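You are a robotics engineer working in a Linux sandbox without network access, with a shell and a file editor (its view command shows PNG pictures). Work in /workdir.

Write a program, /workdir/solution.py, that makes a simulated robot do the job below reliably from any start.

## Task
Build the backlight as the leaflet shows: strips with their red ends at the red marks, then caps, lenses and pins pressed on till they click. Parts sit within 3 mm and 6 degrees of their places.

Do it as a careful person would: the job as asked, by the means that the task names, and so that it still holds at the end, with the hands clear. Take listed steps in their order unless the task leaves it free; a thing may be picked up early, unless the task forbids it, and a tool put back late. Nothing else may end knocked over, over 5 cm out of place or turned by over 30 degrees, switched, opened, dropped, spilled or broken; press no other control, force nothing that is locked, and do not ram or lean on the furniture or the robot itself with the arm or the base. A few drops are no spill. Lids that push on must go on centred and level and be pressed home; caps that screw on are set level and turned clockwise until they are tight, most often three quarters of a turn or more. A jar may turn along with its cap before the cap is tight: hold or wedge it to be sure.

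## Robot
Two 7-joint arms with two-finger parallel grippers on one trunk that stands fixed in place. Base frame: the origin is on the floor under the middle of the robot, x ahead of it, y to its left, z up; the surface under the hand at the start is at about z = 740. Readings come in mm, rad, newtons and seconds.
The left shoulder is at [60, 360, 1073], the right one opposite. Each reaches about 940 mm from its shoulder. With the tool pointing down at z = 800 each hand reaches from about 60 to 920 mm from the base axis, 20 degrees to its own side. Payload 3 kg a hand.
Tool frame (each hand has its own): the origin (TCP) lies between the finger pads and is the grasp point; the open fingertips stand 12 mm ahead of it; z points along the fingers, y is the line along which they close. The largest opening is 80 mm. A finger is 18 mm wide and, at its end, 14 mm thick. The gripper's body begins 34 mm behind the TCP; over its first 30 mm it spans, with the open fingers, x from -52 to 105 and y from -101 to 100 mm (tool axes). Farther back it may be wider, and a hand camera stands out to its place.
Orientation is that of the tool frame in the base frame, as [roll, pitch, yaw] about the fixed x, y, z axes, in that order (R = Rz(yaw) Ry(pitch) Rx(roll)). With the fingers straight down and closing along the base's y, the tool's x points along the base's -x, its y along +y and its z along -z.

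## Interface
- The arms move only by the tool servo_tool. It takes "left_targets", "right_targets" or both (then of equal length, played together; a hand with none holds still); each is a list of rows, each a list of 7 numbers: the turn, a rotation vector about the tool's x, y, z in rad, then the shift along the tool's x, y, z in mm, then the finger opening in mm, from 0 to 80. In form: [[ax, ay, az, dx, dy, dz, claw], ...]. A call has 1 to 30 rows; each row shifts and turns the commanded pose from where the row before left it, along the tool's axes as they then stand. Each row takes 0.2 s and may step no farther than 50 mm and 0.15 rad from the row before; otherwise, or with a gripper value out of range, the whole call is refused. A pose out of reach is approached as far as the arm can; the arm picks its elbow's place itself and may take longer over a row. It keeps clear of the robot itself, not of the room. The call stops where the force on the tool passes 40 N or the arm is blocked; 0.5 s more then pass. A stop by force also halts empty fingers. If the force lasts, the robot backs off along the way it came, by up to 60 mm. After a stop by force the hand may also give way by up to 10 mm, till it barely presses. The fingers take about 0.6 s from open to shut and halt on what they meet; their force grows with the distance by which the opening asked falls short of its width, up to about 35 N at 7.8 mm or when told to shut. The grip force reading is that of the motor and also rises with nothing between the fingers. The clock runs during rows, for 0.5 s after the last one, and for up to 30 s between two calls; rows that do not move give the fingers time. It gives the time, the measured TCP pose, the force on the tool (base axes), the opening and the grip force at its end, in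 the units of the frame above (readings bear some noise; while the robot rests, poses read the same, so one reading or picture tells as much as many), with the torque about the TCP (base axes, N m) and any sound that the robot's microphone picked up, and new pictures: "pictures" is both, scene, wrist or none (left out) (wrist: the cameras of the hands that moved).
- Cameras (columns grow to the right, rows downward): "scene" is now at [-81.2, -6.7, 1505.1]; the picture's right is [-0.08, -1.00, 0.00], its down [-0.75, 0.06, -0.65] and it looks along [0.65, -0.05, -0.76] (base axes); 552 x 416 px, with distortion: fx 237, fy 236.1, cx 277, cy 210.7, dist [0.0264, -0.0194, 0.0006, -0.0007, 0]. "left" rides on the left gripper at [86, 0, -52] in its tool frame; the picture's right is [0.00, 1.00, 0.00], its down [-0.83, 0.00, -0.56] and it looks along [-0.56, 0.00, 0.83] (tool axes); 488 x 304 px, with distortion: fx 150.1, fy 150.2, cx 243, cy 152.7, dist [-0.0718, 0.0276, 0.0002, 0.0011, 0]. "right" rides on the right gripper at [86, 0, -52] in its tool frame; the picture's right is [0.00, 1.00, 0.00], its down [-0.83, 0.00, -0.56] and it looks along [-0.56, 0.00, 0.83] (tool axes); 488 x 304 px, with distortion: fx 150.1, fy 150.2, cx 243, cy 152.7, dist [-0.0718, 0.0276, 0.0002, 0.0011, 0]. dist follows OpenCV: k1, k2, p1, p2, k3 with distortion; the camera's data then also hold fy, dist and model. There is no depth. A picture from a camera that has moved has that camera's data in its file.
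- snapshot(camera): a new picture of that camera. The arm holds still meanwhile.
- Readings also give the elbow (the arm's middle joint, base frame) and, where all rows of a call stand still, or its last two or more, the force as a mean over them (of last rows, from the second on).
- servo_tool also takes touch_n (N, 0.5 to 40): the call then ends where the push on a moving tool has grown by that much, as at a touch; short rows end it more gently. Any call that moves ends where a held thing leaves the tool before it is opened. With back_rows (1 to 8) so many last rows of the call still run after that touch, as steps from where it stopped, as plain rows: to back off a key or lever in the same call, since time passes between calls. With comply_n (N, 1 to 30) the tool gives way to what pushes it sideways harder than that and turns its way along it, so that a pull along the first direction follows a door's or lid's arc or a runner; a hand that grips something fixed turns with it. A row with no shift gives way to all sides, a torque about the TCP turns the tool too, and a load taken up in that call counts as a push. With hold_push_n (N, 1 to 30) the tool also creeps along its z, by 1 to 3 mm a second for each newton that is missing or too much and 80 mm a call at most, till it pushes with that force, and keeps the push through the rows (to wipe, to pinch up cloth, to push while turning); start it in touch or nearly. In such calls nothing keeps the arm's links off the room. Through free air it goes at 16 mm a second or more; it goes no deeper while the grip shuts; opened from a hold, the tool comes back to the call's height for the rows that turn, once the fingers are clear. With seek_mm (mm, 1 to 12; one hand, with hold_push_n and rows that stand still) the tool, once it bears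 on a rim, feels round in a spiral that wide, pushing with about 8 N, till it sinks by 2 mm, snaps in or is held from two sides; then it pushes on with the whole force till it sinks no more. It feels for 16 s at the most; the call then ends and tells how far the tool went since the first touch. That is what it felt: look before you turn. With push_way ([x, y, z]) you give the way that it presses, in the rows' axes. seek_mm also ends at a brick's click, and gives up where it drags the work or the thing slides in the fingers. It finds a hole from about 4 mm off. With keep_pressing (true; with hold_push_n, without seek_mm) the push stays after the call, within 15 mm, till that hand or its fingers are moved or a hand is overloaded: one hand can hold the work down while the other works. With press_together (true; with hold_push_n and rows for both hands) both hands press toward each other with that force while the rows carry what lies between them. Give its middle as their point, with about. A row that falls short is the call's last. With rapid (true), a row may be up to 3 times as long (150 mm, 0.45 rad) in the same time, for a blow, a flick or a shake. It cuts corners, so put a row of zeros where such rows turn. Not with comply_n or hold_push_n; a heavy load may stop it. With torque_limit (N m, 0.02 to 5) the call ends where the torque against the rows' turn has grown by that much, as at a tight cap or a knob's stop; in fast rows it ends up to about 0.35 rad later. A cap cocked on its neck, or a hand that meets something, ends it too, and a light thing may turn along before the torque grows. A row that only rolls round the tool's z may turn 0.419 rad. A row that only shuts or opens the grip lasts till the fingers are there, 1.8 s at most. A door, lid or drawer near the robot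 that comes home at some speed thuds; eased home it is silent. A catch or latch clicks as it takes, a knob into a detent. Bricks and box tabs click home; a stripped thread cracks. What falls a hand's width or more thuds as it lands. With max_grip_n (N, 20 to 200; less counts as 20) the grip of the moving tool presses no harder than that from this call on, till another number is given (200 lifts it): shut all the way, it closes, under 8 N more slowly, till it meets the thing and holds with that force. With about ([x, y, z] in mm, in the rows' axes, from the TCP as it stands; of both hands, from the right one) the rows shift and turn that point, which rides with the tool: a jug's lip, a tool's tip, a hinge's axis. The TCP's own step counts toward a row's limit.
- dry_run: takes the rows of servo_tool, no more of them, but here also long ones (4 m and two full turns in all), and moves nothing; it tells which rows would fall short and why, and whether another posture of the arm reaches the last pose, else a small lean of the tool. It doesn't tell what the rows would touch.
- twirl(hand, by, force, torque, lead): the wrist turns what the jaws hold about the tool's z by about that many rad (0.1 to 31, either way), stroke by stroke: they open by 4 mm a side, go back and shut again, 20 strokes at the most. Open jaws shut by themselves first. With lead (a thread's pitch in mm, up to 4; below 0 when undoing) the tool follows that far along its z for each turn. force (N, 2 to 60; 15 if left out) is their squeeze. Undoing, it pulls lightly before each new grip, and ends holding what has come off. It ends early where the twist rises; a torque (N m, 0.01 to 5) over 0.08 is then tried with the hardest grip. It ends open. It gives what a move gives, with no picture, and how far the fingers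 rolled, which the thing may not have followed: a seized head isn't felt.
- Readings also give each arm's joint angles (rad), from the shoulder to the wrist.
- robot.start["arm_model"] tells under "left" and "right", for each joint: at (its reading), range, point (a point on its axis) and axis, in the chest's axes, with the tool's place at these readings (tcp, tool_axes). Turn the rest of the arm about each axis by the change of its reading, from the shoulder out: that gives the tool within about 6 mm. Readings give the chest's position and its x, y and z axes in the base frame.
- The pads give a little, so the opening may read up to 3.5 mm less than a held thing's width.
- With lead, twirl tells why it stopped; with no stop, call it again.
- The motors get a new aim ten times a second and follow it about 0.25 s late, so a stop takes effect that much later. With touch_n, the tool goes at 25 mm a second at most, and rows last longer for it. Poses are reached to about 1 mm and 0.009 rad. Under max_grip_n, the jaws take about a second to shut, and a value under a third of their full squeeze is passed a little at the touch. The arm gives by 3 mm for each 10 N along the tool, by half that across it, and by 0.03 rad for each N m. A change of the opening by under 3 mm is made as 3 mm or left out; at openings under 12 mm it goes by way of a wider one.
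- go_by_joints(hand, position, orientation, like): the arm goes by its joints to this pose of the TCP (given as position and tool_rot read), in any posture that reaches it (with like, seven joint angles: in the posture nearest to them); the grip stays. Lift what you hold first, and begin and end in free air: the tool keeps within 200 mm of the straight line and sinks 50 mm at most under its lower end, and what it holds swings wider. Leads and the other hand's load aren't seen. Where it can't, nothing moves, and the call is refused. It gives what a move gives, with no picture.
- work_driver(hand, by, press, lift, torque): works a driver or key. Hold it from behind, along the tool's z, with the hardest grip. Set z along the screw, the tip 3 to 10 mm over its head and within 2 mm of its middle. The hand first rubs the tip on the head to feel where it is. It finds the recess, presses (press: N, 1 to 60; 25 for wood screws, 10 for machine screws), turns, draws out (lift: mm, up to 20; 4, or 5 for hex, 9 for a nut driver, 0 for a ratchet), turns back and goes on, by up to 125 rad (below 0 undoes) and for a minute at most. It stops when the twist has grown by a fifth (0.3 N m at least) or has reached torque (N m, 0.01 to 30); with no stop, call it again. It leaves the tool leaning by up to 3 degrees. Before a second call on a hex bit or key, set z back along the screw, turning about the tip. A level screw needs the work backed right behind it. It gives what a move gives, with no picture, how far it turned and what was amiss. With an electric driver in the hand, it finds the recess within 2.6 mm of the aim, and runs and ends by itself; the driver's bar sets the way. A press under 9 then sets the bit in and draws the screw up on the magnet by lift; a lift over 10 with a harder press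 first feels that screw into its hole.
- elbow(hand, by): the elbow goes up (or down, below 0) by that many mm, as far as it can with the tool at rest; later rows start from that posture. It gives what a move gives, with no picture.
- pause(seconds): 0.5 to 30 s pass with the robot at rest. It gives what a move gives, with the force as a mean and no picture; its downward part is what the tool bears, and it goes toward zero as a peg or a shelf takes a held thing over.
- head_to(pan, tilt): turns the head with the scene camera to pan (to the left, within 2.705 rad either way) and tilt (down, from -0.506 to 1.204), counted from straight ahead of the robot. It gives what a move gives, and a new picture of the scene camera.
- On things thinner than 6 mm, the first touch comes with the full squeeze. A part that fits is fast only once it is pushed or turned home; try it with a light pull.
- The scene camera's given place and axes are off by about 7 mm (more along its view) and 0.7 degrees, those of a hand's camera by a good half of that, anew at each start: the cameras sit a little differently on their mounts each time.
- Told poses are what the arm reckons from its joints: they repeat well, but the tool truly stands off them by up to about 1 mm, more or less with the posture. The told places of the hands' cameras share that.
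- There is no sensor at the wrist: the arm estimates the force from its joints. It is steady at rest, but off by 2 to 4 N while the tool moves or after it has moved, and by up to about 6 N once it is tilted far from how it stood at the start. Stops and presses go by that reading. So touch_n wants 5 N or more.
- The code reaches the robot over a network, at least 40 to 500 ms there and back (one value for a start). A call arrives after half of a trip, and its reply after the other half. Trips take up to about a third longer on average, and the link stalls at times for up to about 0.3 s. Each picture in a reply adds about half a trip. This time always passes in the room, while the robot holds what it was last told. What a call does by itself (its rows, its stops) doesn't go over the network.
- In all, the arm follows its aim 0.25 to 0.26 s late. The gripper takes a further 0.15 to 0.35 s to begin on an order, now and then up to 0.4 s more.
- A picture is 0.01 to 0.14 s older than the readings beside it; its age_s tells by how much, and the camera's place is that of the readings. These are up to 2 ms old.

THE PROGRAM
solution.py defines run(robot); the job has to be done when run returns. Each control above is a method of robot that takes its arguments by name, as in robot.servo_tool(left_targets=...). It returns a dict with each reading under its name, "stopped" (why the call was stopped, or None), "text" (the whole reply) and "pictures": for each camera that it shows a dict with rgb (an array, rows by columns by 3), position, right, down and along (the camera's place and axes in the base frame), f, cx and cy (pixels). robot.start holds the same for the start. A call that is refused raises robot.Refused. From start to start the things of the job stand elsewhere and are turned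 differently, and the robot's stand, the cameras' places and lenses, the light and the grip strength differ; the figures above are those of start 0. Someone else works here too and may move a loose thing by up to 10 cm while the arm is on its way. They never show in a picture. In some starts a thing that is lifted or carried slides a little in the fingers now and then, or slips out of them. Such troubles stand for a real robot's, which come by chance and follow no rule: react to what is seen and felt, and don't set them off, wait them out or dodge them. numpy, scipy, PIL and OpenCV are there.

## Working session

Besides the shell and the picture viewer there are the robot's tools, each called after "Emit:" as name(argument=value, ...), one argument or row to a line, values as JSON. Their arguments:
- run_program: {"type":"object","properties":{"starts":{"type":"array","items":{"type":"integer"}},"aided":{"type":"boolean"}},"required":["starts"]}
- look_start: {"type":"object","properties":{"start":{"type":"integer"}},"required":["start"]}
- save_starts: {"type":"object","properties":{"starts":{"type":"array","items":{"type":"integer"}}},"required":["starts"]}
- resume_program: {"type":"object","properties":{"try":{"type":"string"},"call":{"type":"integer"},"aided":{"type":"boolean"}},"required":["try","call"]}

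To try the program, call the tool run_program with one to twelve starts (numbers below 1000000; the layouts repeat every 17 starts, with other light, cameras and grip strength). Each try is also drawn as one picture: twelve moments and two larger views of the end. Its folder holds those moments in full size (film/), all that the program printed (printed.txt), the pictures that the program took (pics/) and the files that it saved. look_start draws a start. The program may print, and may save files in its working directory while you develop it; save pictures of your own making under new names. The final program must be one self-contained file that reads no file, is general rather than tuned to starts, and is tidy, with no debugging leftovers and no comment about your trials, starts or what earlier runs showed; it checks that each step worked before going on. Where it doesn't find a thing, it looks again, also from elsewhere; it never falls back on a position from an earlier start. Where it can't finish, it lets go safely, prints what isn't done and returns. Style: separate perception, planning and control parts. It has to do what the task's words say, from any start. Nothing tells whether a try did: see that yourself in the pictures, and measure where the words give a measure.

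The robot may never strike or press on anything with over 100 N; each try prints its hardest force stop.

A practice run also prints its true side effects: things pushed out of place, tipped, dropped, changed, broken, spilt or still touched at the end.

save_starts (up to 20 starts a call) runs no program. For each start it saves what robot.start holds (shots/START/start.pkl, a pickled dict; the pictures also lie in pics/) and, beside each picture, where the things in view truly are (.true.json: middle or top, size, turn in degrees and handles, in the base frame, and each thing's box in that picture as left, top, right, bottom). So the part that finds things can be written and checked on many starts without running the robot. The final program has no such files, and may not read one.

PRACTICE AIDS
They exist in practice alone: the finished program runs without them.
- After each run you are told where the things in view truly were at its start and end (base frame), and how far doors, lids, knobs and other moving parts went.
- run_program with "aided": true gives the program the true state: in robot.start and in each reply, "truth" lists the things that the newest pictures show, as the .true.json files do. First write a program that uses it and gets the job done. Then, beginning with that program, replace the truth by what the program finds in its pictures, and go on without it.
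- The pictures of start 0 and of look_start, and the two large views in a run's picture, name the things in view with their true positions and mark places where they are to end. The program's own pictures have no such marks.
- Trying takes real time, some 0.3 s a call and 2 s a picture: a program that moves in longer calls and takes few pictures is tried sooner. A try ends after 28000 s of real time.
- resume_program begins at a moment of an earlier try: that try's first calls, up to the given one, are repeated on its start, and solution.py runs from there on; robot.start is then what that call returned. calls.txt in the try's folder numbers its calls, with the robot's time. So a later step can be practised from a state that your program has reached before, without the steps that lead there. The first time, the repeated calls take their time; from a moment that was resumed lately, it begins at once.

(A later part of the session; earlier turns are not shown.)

View /workdir/v/scene.png

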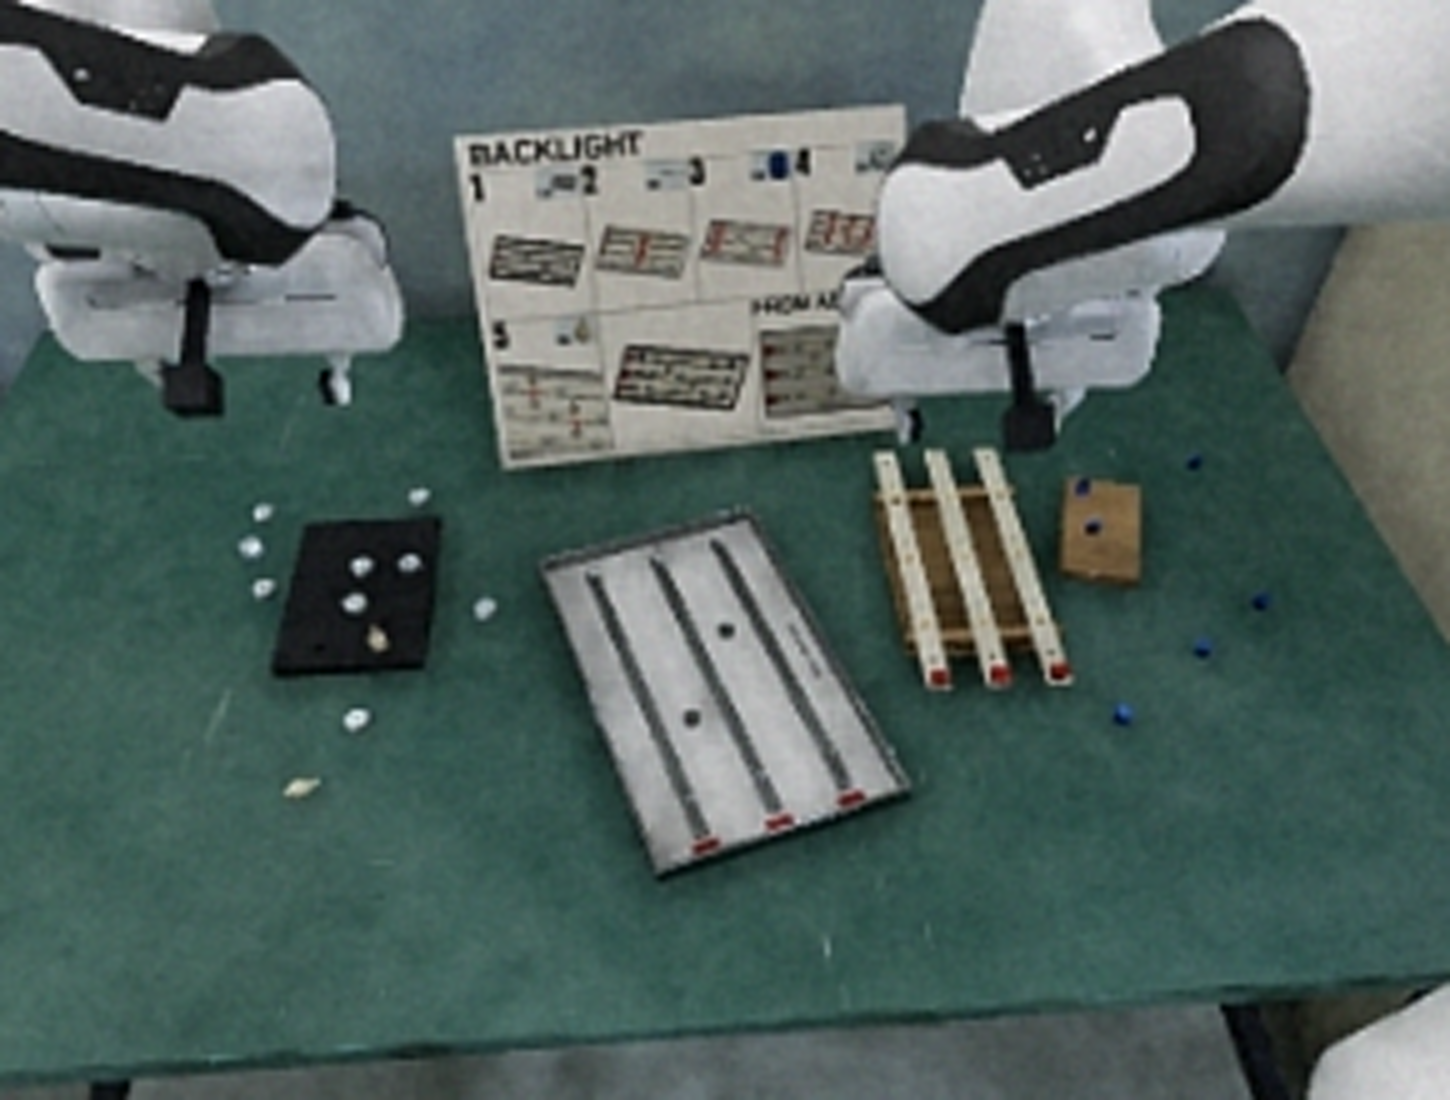

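View /workdir/v/left.png

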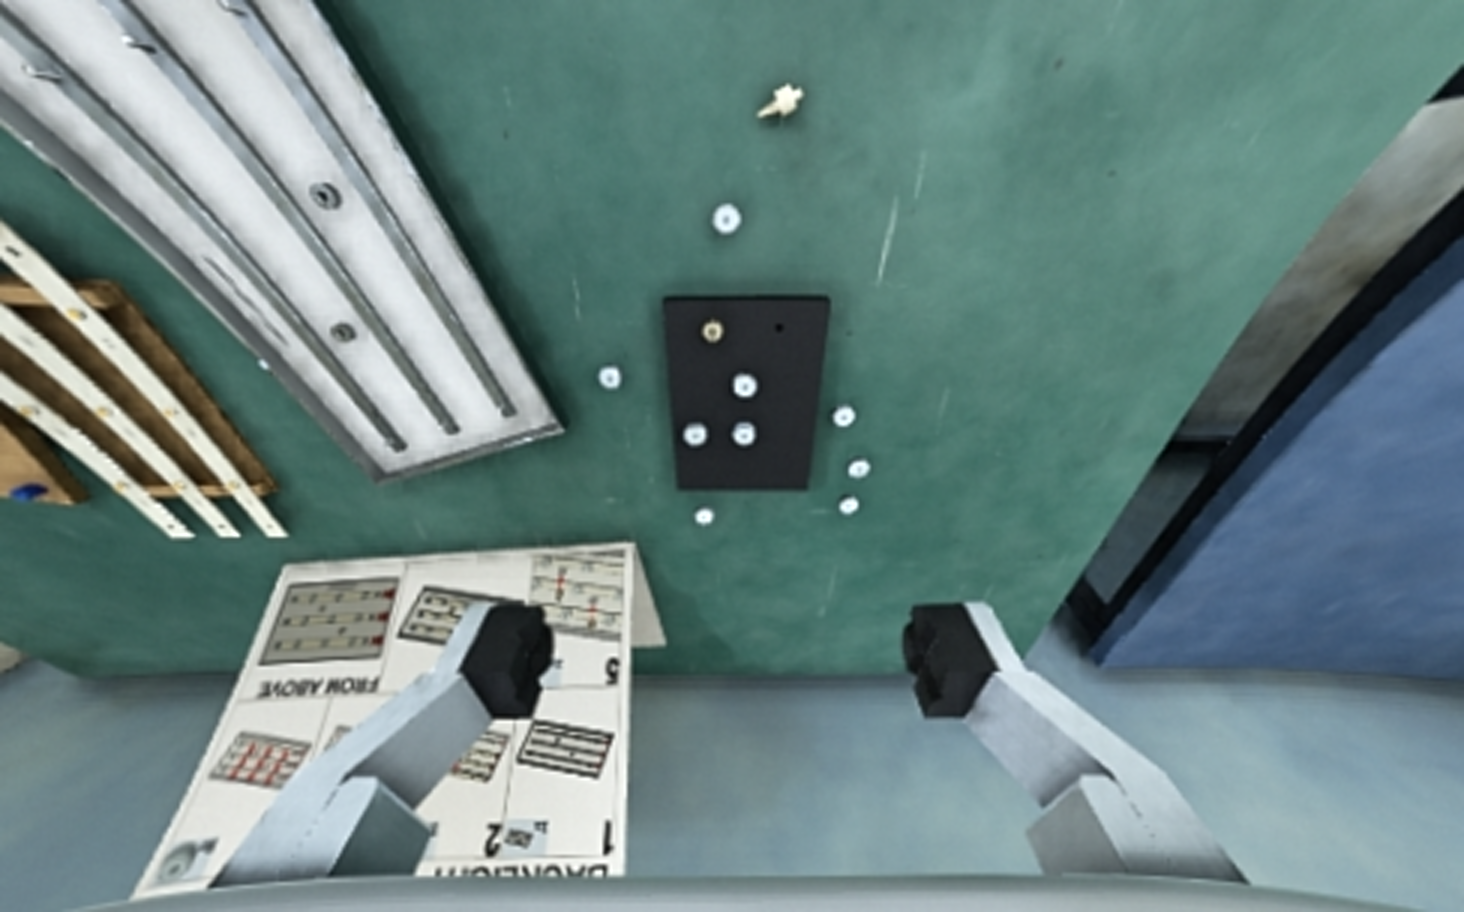

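View /workdir/v/right.png

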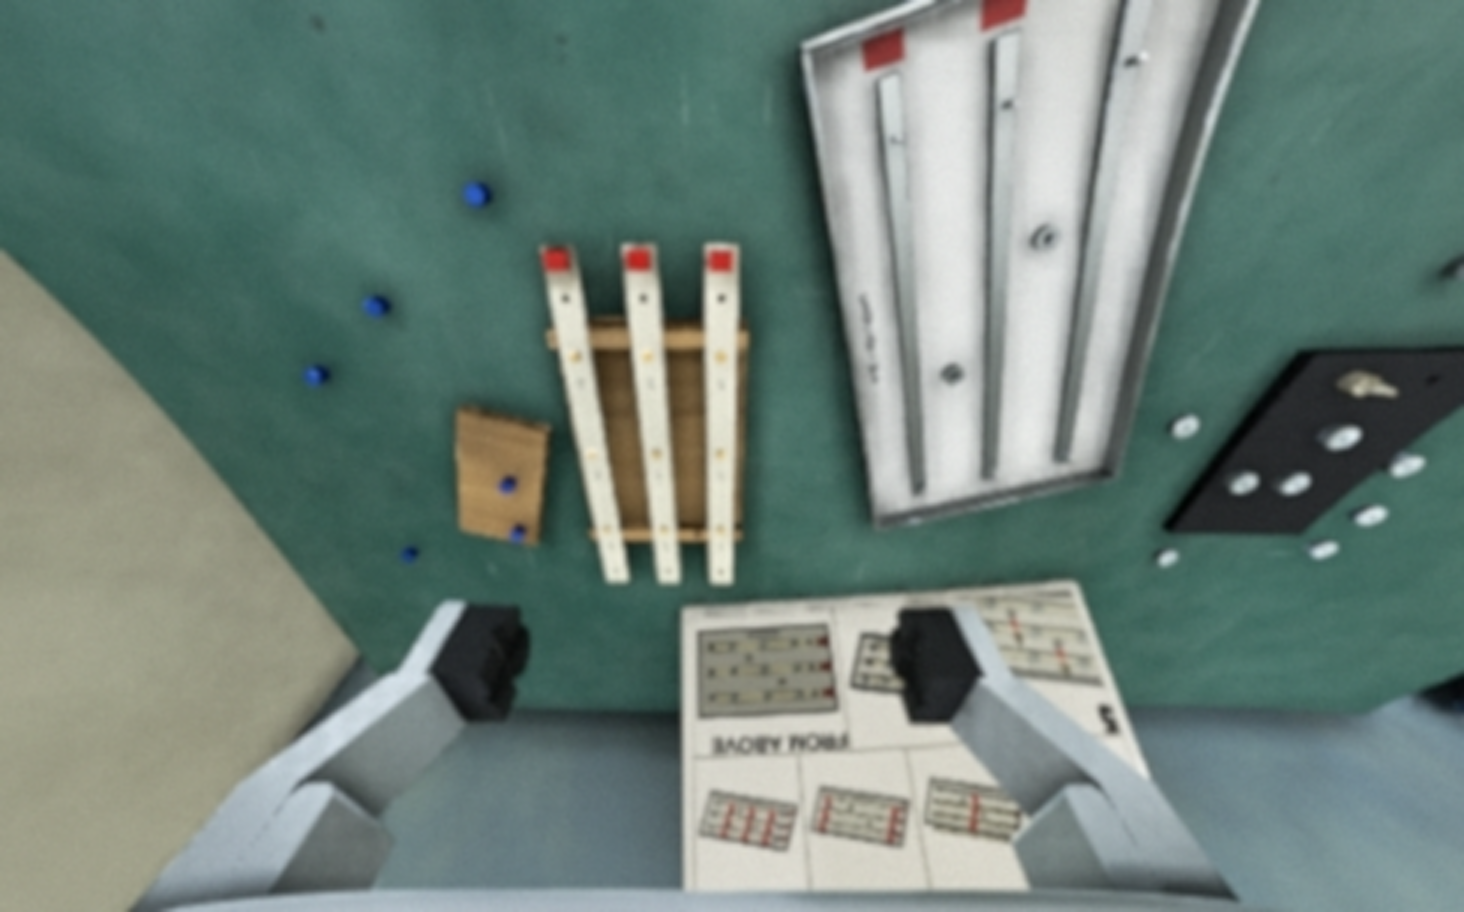

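View /workdir/v/all1.png

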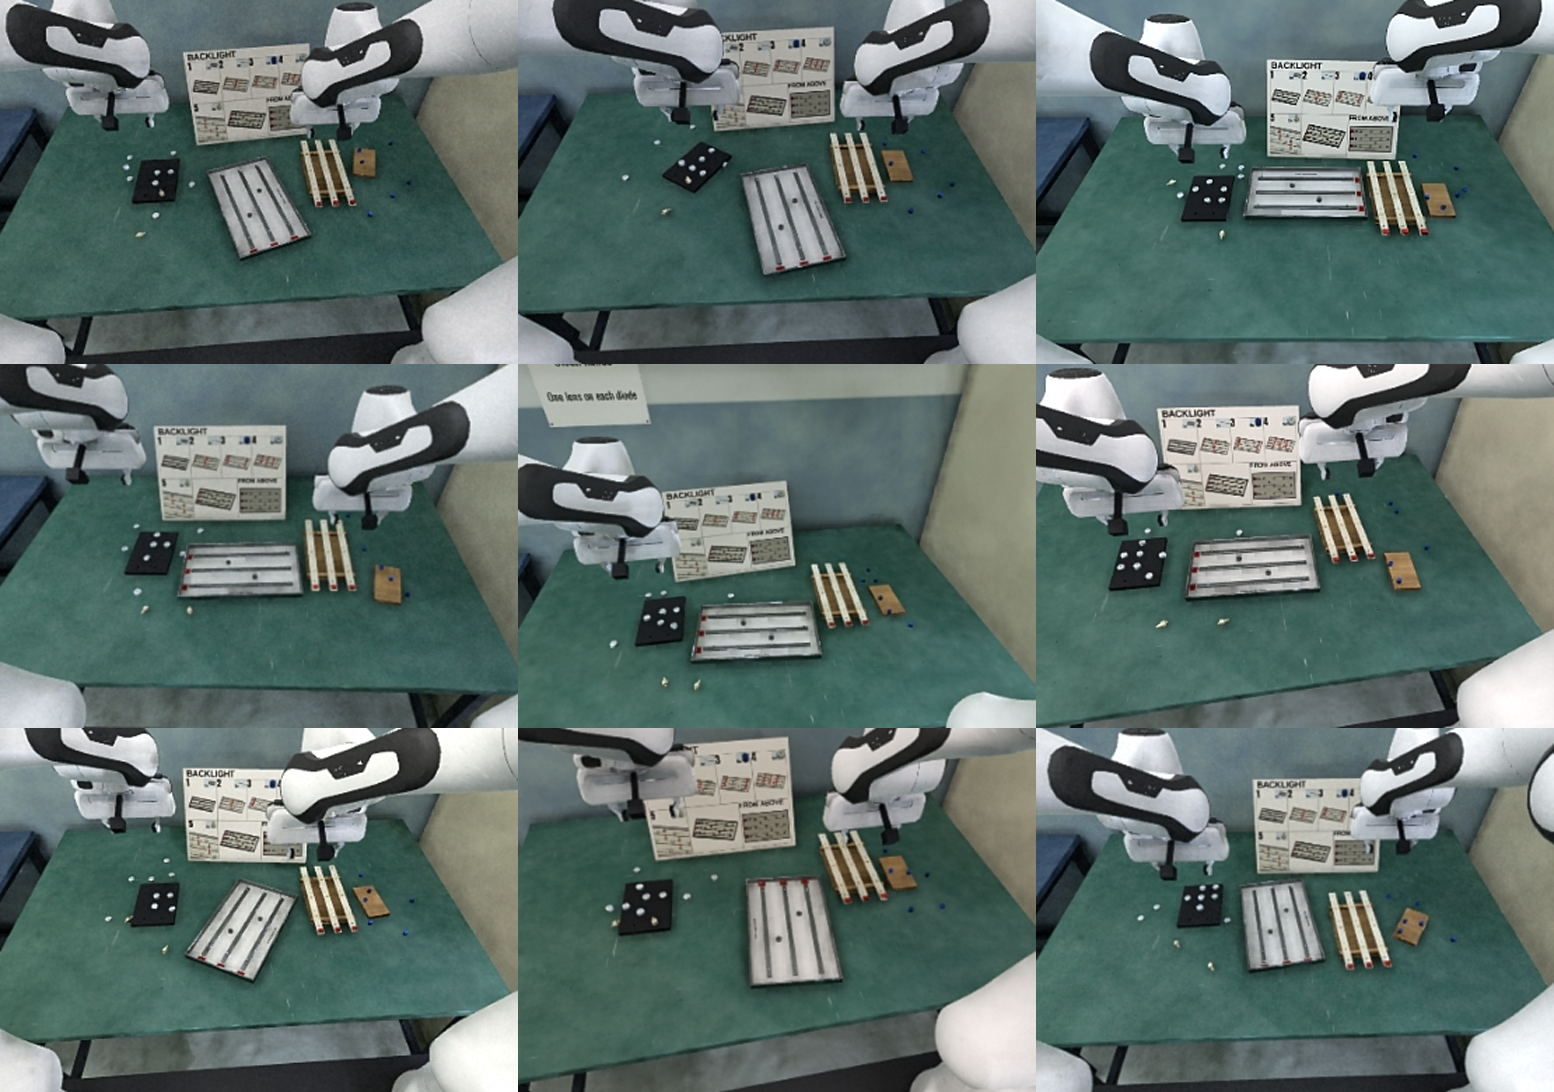

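View /workdir/v/all2.png

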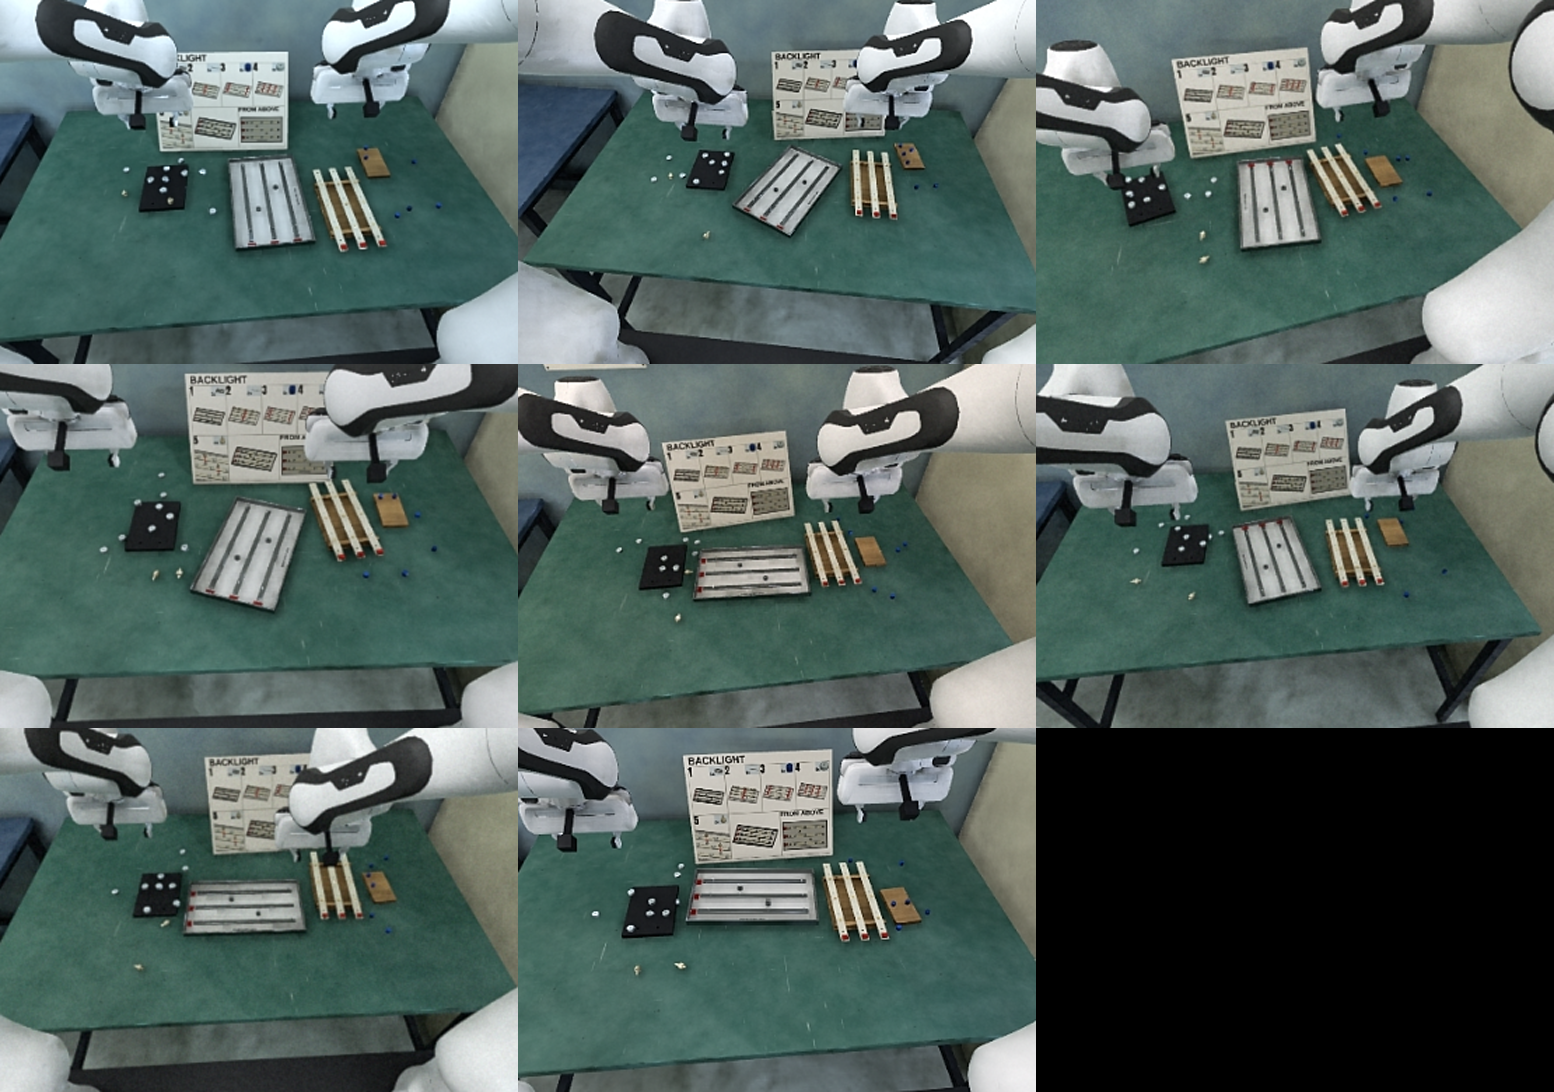

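```bash
cd /workdir; python3 -c "
import json,pickle
for s in range(17):
    d=pickle.load(open(f'shots/{s}/start.pkl','rb'))
    seen={}
    for c in ('scene','left','right'):
        for t in json.load(open(f'shots/{s}/pics/000_{c}.true.json'))['things']:
            seen[(t['name'],tuple(t['centre']))]=t
    print('==',s,d['left_position'],d['right_position'],d['chest position'],d['head pan, tilt'], [ (c,p['f'],p['rgb'].shape) for c,p in d['pictures'].items()])
    import collections
    g=collections.defaultdict(list)
    for (n,c),t in seen.items(): g[n].append((tuple(int(x) for x in c),int(t['yaw']),t['tilt']) + tuple(k for k in t if k not in ('name','centre','size','yaw','tilt','foot_top_z','box')))
    for n,v in g.items(): print('  ',n,v)
"
```

```text
== 0 [584.3, 255.5, 1040.9] [563.7, -222.1, 1005.6] [-0.1, -0.0, 1073.1] [-0.08, 0.859] [('scene', 237.0, (416, 552, 3)), ('right', 150.1, (304, 488, 3)), ('left', 150.1, (304, 488, 3))]
   backlight chassis [((563, -34, 750), 17, 0)]
   diode strip [((673, -222, 762), 0, 0), ((673, -272, 762), 0, 0), ((673, -322, 762), 0, 0)]
   retaining cap [((761, -405, 757), -107, 0), ((805, -533, 745), -76, 0), ((707, -400, 757), -1, 0), ((614, -530, 745), -27, 0), ((496, -370, 745), 28, 0), ((562, -460, 745), -83, 0)]
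   diode lens [((690, 357, 744), -50, 0), ((791, 376, 744), -75, 0), ((805, 232, 744), 5, 0), ((746, 380, 744), 30, 0), ((701, 270, 756), -90, 0), ((701, 228, 756), -90, 0)]
== 1 [546.2, 152.9, 1048.7] [559.3, -266.0, 1001.8] [-0.1, -0.1, 1072.9] [-0.037, 0.874] [('scene', 245.8, (416, 552, 3)), ('right', 150.1, (304, 488, 3)), ('left', 150.1, (304, 488, 3))]
   backlight chassis [((501, -53, 750), 11, 0)]
   diode strip [((673, -222, 762), 0, 0), ((673, -272, 762), 0, 0), ((673, -322, 762), 0, 0)]
   retaining cap [((739, -506, 745), -44, 0), ((676, -381, 757), -91, 0), ((551, -495, 745), 125, 0), ((499, -395, 745), -49, 0), ((593, -547, 745), -174, 0)]
   diode lens [((815, 360, 744), -74, 0), ((756, 177, 756), -124, 0), ((892, 254, 744), -84, 0), ((658, 426, 744), -85, 0), ((718, 203, 756), -124, 0), ((696, 130, 749), 142, 95), ((704, 263, 756), -124, 0)]
== 2 [559.5, 216.7, 1007.6] [587.4, -242.9, 1080.8] [-0.1, 0.2, 1073.0] [-0.009, 0.801] [('scene', 260.5, (416, 552, 3)), ('right', 150.1, (304, 488, 3)), ('left', 150.1, (304, 488, 3))]
   backlight chassis [((694, -14, 750), 89, 0)]
   diode strip [((673, -222, 762), 0, 0), ((673, -272, 762), 0, 0), ((673, -322, 762), 0, 0)]
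   retaining cap [((805, -494, 745), -99, 0), ((663, -364, 757), 111, 0), ((681, -462, 745), 157, 180), ((622, -399, 757), -72, 0), ((704, -488, 745), -65, 0)]
   diode lens [((819, 251, 744), 179, 0), ((812, 190, 744), 23, 0), ((770, 187, 744), -18, 0), ((701, 312, 756), -90, 0), ((733, 276, 756), 81, 0), ((701, 228, 756), -90, 0), ((689, 358, 744), 71, 0)]
== 3 [574.5, 371.4, 1081.4] [543.4, -191.1, 997.2] [-0.1, 0.0, 1072.9] [0.019, 0.817] [('scene', 248.1, (416, 552, 3)), ('right', 150.1, (304, 488, 3)), ('left', 150.1, (304, 488, 3))]
   backlight chassis [((607, 89, 750), -87, 0)]
   diode strip [((673, -122, 762), 0, 0), ((673, -172, 762), 0, 0), ((673, -222, 762), 0, 0)]
   retaining cap [((612, -320, 757), 69, 0), ((570, -339, 757), 123, 0), ((702, -288, 745), 49, 0), ((523, -375, 745), 45, 180)]
   diode lens [((800, 455, 744), 155, 0), ((747, 370, 756), -90, 0), ((781, 237, 744), 87, 0), ((691, 461, 744), 90, 180), ((701, 370, 756), -90, 0), ((701, 328, 756), -90, 0), ((522, 376, 744), 33, 0), ((642, 376, 756), 31, 0)]
== 4 [591.3, 204.8, 1040.5] [332.1, -680.1, 984.7] [0.1, -0.1, 1072.9] [-0.15, 0.648] [('scene', 253.9, (416, 552, 3)), ('right', 150.1, (304, 488, 3)), ('left', 150.1, (304, 488, 3))]
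   backlight chassis [((641, -55, 750), -96, 0)]
   diode strip [((759, -277, 762), -3, 0), ((756, -326, 762), -3, 0), ((754, -376, 762), -3, 0)]
   retaining cap [((710, -454, 757), -90, 0), ((808, -478, 745), -37, 0), ((648, -458, 757), -77, 0)]
   diode lens [((803, 15, 744), -84, 0), ((731, 262, 756), 22, 0), ((751, 220, 756), -90, 0), ((751, 178, 756), -90, 0), ((655, 342, 744), 80, 0), ((705, 220, 756), -90, 0), ((688, 181, 756), 127, 0)]
   support pin [((507, 190, 746), 108, 90), ((485, 110, 746), -25, 90)]
== 5 [527.8, 207.3, 1009.3] [537.5, -222.4, 1081.6] [0.1, -0.1, 1073.1] [-0.15, 0.826] [('scene', 260.4, (416, 552, 3)), ('right', 150.1, (304, 488, 3)), ('left', 150.1, (304, 488, 3))]
   backlight chassis [((614, -8, 750), -93, 0)]
   diode strip [((731, -236, 762), 0, 0), ((731, -286, 762), 0, 0), ((731, -336, 762), 0, 0)]
   retaining cap [((830, -478, 745), 90, 0), ((557, -383, 757), -162, 0), ((786, -482, 745), 99, 0), ((494, -384, 757), -96, 0)]
   diode lens [((804, 295, 744), -111, 0), ((742, 299, 756), -91, 0), ((758, 23, 744), -90, 0), ((697, 342, 756), -91, 0), ((696, 300, 756), -91, 0), ((683, 238, 756), 58, 0), ((651, 343, 756), -91, 0), ((650, 301, 756), -91, 0)]
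== 6 [626.1, 242.7, 1053.6] [511.8, -159.9, 1051.0] [0.1, 0.1, 1072.8] [-0.065, 0.86] [('scene', 240.0, (416, 552, 3)), ('right', 150.1, (304, 488, 3)), ('left', 150.1, (304, 488, 3))]
   backlight chassis [((570, -6, 750), -28, 0)]
   diode strip [((661, -217, 762), 2, 0), ((663, -267, 762), 2, 0), ((664, -317, 762), 2, 0)]
   retaining cap [((681, -411, 757), 95, 0), ((641, -386, 757), -81, 0), ((773, -410, 745), -158, 0), ((555, -381, 745), -51, 0), ((509, -473, 745), 121, 0)]
   diode lens [((796, 302, 744), -43, 0), ((815, 237, 744), -47, 0), ((799, 369, 744), 139, 0), ((701, 270, 756), -90, 0), ((701, 228, 756), -90, 0), ((622, 404, 744), 61, 0), ((655, 270, 756), -90, 0)]
== 7 [607.4, 113.1, 1062.9] [559.4, -330.7, 983.4] [0.2, 0.1, 1073.0] [-0.185, 0.867] [('scene', 277.4, (416, 552, 3)), ('right', 150.1, (304, 488, 3)), ('left', 150.1, (304, 488, 3))]
   backlight chassis [((532, -157, 750), 174, 0)]
   diode strip [((720, -326, 762), -1, 0), ((719, -376, 762), -1, 0), ((718, -426, 762), -1, 0)]
   retaining cap [((650, -583, 745), -80, 0), ((672, -480, 757), -92, 0), ((656, -527, 757), 124, 0), ((531, -484, 745), -86, 0), ((527, -570, 745), -66, 0)]
   diode lens [((819, 230, 744), 129, 0), ((734, 216, 756), 18, 0), ((748, 15, 744), -62, 0), ((681, 293, 744), -52, 0), ((692, 196, 756), -92, 0), ((691, 154, 756), -92, 0), ((666, 247, 756), -168, 0)]
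== 8 [524.6, 215.5, 1022.5] [633.7, -266.6, 995.5] [0.1, 0.0, 1072.9] [-0.024, 0.848] [('scene', 245.7, (416, 552, 3)), ('right', 150.1, (304, 488, 3)), ('left', 150.1, (304, 488, 3))]
   backlight chassis [((620, 20, 750), 8, 0)]
   diode strip [((576, -161, 762), 4, 0), ((579, -211, 762), 4, 0), ((582, -261, 762), 4, 0)]
   retaining cap [((718, -337, 745), 169, 0), ((684, -421, 745), -143, 0), ((596, -358, 757), -123, 0), ((586, -403, 757), 148, 0), ((558, -333, 757), -123, 0), ((533, -484, 745), -155, 0)]
   diode lens [((644, 436, 744), -24, 0), ((766, 267, 756), -87, 0), ((768, 225, 756), -87, 0), ((717, 306, 756), -87, 0), ((720, 264, 756), -87, 0), ((722, 222, 756), -87, 0)]
== 9 [614.2, 188.0, 1020.6] [597.5, -272.8, 1035.4] [0.0, 0.2, 1073.2] [-0.089, 0.829] [('scene', 250.2, (416, 552, 3)), ('right', 150.1, (304, 488, 3)), ('left', 150.1, (304, 488, 3))]
   backlight chassis [((608, -80, 750), 2, 0)]
   diode strip [((552, -246, 762), 3, 0), ((555, -296, 762), 3, 0), ((557, -346, 762), 3, 0)]
   retaining cap [((794, -422, 757), -69, 0), ((729, -563, 745), 30, 0), ((748, -409, 757), -118, 0), ((540, -561, 745), -18, 0), ((514, -433, 745), -12, 0), ((537, -476, 745), 26, 0)]
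   diode lens [((764, 347, 744), -152, 0), ((747, 220, 756), -90, 0), ((737, 110, 744), -56, 0), ((701, 262, 756), -90, 0), ((701, 220, 756), -90, 0), ((723, 163, 756), -121, 0)]
== 10 [529.2, 237.1, 1039.1] [652.4, -185.5, 1010.0] [0.1, -0.2, 1073.0] [0.08, 0.841] [('scene', 231.3, (416, 552, 3)), ('right', 150.1, (304, 488, 3)), ('left', 150.1, (304, 488, 3))]
   backlight chassis [((654, 39, 750), -27, 0)]
   diode strip [((694, -176, 762), -1, 0), ((693, -226, 762), -1, 0), ((691, -276, 762), -1, 0)]
   retaining cap [((694, -368, 745), 104, 0), ((708, -432, 745), -139, 0)]
   diode lens [((639, 487, 744), 137, 0), ((759, 346, 756), 160, 0), ((775, 272, 756), -89, 0), ((747, 473, 744), 90, 0), ((728, 313, 756), -89, 0), ((729, 271, 756), -89, 0), ((664, 400, 744), -175, 180), ((633, 343, 756), 168, 0), ((683, 271, 756), -89, 0)]
   support pin [((659, 438, 746), 110, 90)]
== 11 [566.2, 171.3, 977.2] [567.1, -344.0, 1050.8] [0.1, -0.2, 1073.0] [-0.255, 0.813] [('scene', 260.7, (416, 552, 3)), ('right', 150.1, (304, 488, 3)), ('left', 150.1, (304, 488, 3))]
   backlight chassis [((636, -151, 750), 173, 0)]
   diode strip [((662, -314, 762), 3, 0), ((665, -364, 762), 3, 0), ((667, -414, 762), 3, 0)]
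   retaining cap [((770, -489, 745), -142, 0), ((549, -490, 745), 25, 0), ((542, -597, 745), -127, 0)]
   diode lens [((815, 257, 756), -100, 0), ((805, 218, 756), -79, 0), ((714, 93, 744), -90, 0), ((752, 251, 756), -79, 0), ((757, 160, 756), -133, 0), ((762, 11, 744), -23, 0), ((707, 242, 756), -79, 0), ((714, 201, 756), -79, 0), ((707, 33, 744), 176, 0)]
== 12 [537.0, 305.6, 1065.3] [493.7, -196.4, 1061.4] [0.0, 0.1, 1073.0] [-0.033, 0.878] [('scene', 281.0, (416, 552, 3)), ('right', 150.1, (304, 488, 3)), ('left', 150.1, (304, 488, 3))]
   backlight chassis [((583, 1, 750), -18, 0)]
   diode strip [((675, -199, 762), 8, 0), ((682, -249, 762), 8, 0), ((689, -298, 762), 8, 0)]
   retaining cap [((761, -368, 757), -90, 0), ((761, -408, 757), -90, 0), ((491, -371, 745), -7, 0), ((695, -460, 745), -45, 0), ((489, -275, 745), -44, 0)]
   diode lens [((760, 326, 756), -8, 0), ((594, 388, 744), -62, 0), ((741, 263, 756), 142, 0), ((701, 228, 756), -90, 0), ((635, 349, 744), -103, 180), ((655, 270, 756), -90, 0), ((595, 179, 744), 95, 0)]
== 13 [610.8, 272.7, 1030.6] [522.0, -244.2, 1056.7] [0.0, 0.1, 1072.9] [-0.113, 0.805] [('scene', 232.2, (416, 552, 3)), ('right', 150.1, (304, 488, 3)), ('left', 150.1, (304, 488, 3))]
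   backlight chassis [((619, -9, 750), -93, 0)]
   diode strip [((673, -221, 762), 1, 0), ((674, -271, 762), 1, 0), ((674, -321, 762), 1, 0)]
   retaining cap [((850, -342, 745), 48, 0), ((507, -369, 745), 114, 0), ((477, -415, 745), -33, 0)]
   diode lens [((808, 371, 744), 24, 0), ((780, 173, 744), 18, 0), ((797, 213, 744), -106, 0), ((769, 428, 744), -131, 0), ((701, 270, 756), -90, 0), ((723, 176, 744), -95, 180), ((555, 249, 744), -135, 0), ((655, 270, 756), -90, 0), ((655, 228, 756), -90, 0)]
== 14 [494.5, 229.0, 1081.9] [609.7, -301.5, 985.7] [-0.1, 0.1, 1073.0] [-0.101, 0.801] [('scene', 246.5, (416, 552, 3)), ('right', 150.1, (304, 488, 3)), ('left', 150.1, (304, 488, 3))]
   backlight chassis [((694, -2, 750), -170, 0)]
   diode strip [((689, -201, 762), 0, 0), ((689, -251, 762), 0, 0), ((688, -301, 762), 0, 0)]
   retaining cap [((504, -367, 745), -1, 0), ((579, -508, 745), -121, 0)]
   diode lens [((922, 285, 744), 37, 0), ((846, 304, 756), 82, 0), ((824, 161, 744), -98, 0), ((887, 367, 744), -127, 0), ((801, 270, 756), -90, 0), ((802, 195, 749), -1, 90), ((763, 423, 744), -125, 0), ((745, 279, 756), -33, 0), ((764, 214, 756), -138, 0)]
   support pin [((561, 227, 746), -27, 90)]
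== 15 [619.2, 276.6, 1015.6] [525.7, -165.7, 1007.0] [-0.1, 0.1, 1072.9] [-0.063, 0.888] [('scene', 245.6, (416, 552, 3)), ('right', 150.1, (304, 488, 3)), ('left', 150.1, (304, 488, 3))]
   backlight chassis [((612, 7, 750), -91, 0)]
   diode strip [((693, -229, 762), -2, 0), ((691, -279, 762), -2, 0), ((689, -329, 762), -2, 0)]
   retaining cap [((719, -396, 757), -86, 0), ((815, -485, 745), -98, 0), ((674, -399, 757), -86, 0), ((779, -423, 745), -147, 0), ((560, -368, 745), 63, 0), ((501, -400, 745), -80, 0)]
   diode lens [((747, 270, 756), -90, 0), ((793, 198, 744), -104, 0), ((701, 312, 756), -90, 0), ((701, 270, 756), -90, 0), ((701, 228, 756), -90, 0), ((693, 404, 744), -153, 0)]
== 16 [617.3, 322.3, 1013.0] [576.2, -270.4, 1080.3] [0.1, -0.0, 1073.1] [-0.086, 0.834] [('scene', 282.2, (416, 552, 3)), ('right', 150.1, (304, 488, 3)), ('left', 150.1, (304, 488, 3))]
   backlight chassis [((713, -3, 750), -94, 0)]
   diode strip [((673, -222, 762), 0, 0), ((673, -272, 762), 0, 0), ((673, -322, 762), 0, 0)]
   retaining cap [((850, -303, 745), -18, 0), ((826, -455, 745), 34, 0)]
   diode lens [((676, 415, 744), -90, 0), ((859, 208, 744), -82, 0), ((821, 216, 744), -102, 0), ((741, 331, 756), -2, 0), ((701, 270, 756), -90, 0), ((699, 202, 749), 0, 90), ((607, 311, 756), 83, 0), ((655, 270, 756), -90, 0), ((655, 228, 756), -90, 0)]
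   support pin [((482, 277, 746), 91, 90)]
```

Emit:
look_start(
  start=4,
)

```text
clock: 0.0
left_position: [591.3, 204.8, 1040.5]
left_tool_rot: [-3.141, 0.0, -3.14]
left_contact_force: [0.0, 0.0, 0.0]
left_moment: [0.0, 0.0, 0.0]
left_opening: 80.0
left_grasp_force: 0.0
left_joint angles: [0.201, 0.049, 0.086, 2.089, -0.005, 1.004, 0.288]
left_elbow: [154.0, 334.0, 1385.1]
right_position: [332.1, -680.1, 984.7]
right_tool_rot: [-3.14, 0.0, -3.14]
right_contact_force: [0.0, 0.0, 0.0]
right_moment: [0.0, 0.0, 0.0]
right_opening: 80.0
right_grasp_force: 0.0
right_joint angles: [-0.887, -0.26, 0.021, 2.601, 0.007, 0.799, -0.873]
right_elbow: [60.9, -358.0, 1399.9]
chest position: [0.1, -0.1, 1072.9]
chest axes: [[1.0, 0.0, 0.0], [0.0, 1.0, 0.0], [0.0, 0.0, 1.0]]
head pan, tilt: [-0.15, 0.648]
pictures: runs/002_start4/pics/000_scene.png, runs/002_start4/pics/000_right.png, runs/002_start4/pics/000_left.png
```

View /workdir/runs/002_start4/pics/000_left.png

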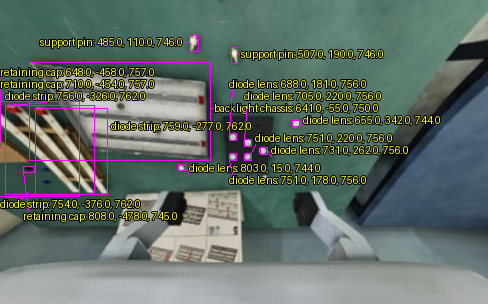

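```bash
cd /workdir; grep -h -A0 '' shots/4/pics/000_scene.true.json | tr '{' '\n' | grep pin; python3 -c "
import cv2, numpy as np
def L(s,c): return cv2.imread(f'shots/{s}/pics/000_{c}.png')
for j,ss in enumerate([range(0,6),range(6,12),range(11,17)]):
    ims=[cv2.resize(L(s,'left')[:220,60:420],None,fx=2.2,fy=2.2,interpolation=cv2.INTER_CUBIC) for s in ss]
    cv2.imwrite(f'v/l{j}.png',np.vstack([np.hstack(ims[i:i+2]) for i in (0,2,4)]))
    ims=[cv2.resize(L(s,'right')[:220,60:420],None,fx=2.2,fy=2.2,interpolation=cv2.INTER_CUBIC) for s in ss]
    cv2.imwrite(f'v/r{j}.png',np.vstack([np.hstack(ims[i:i+2]) for i in (0,2,4)]))
"
```

```text
"name": "support pin", "centre": [507.0, 190.0, 746.0], "size": [13.0, 13.0, 28.0], "yaw": 108.0, "tilt": 90, "foot_top_z": [738.0, 754.0]}, 
"name": "support pin", "centre": [485.0, 110.0, 746.0], "size": [13.0, 13.0, 28.0], "yaw": -25.0, "tilt": 90, "foot_top_z": [740.0, 753.0]}]}
```

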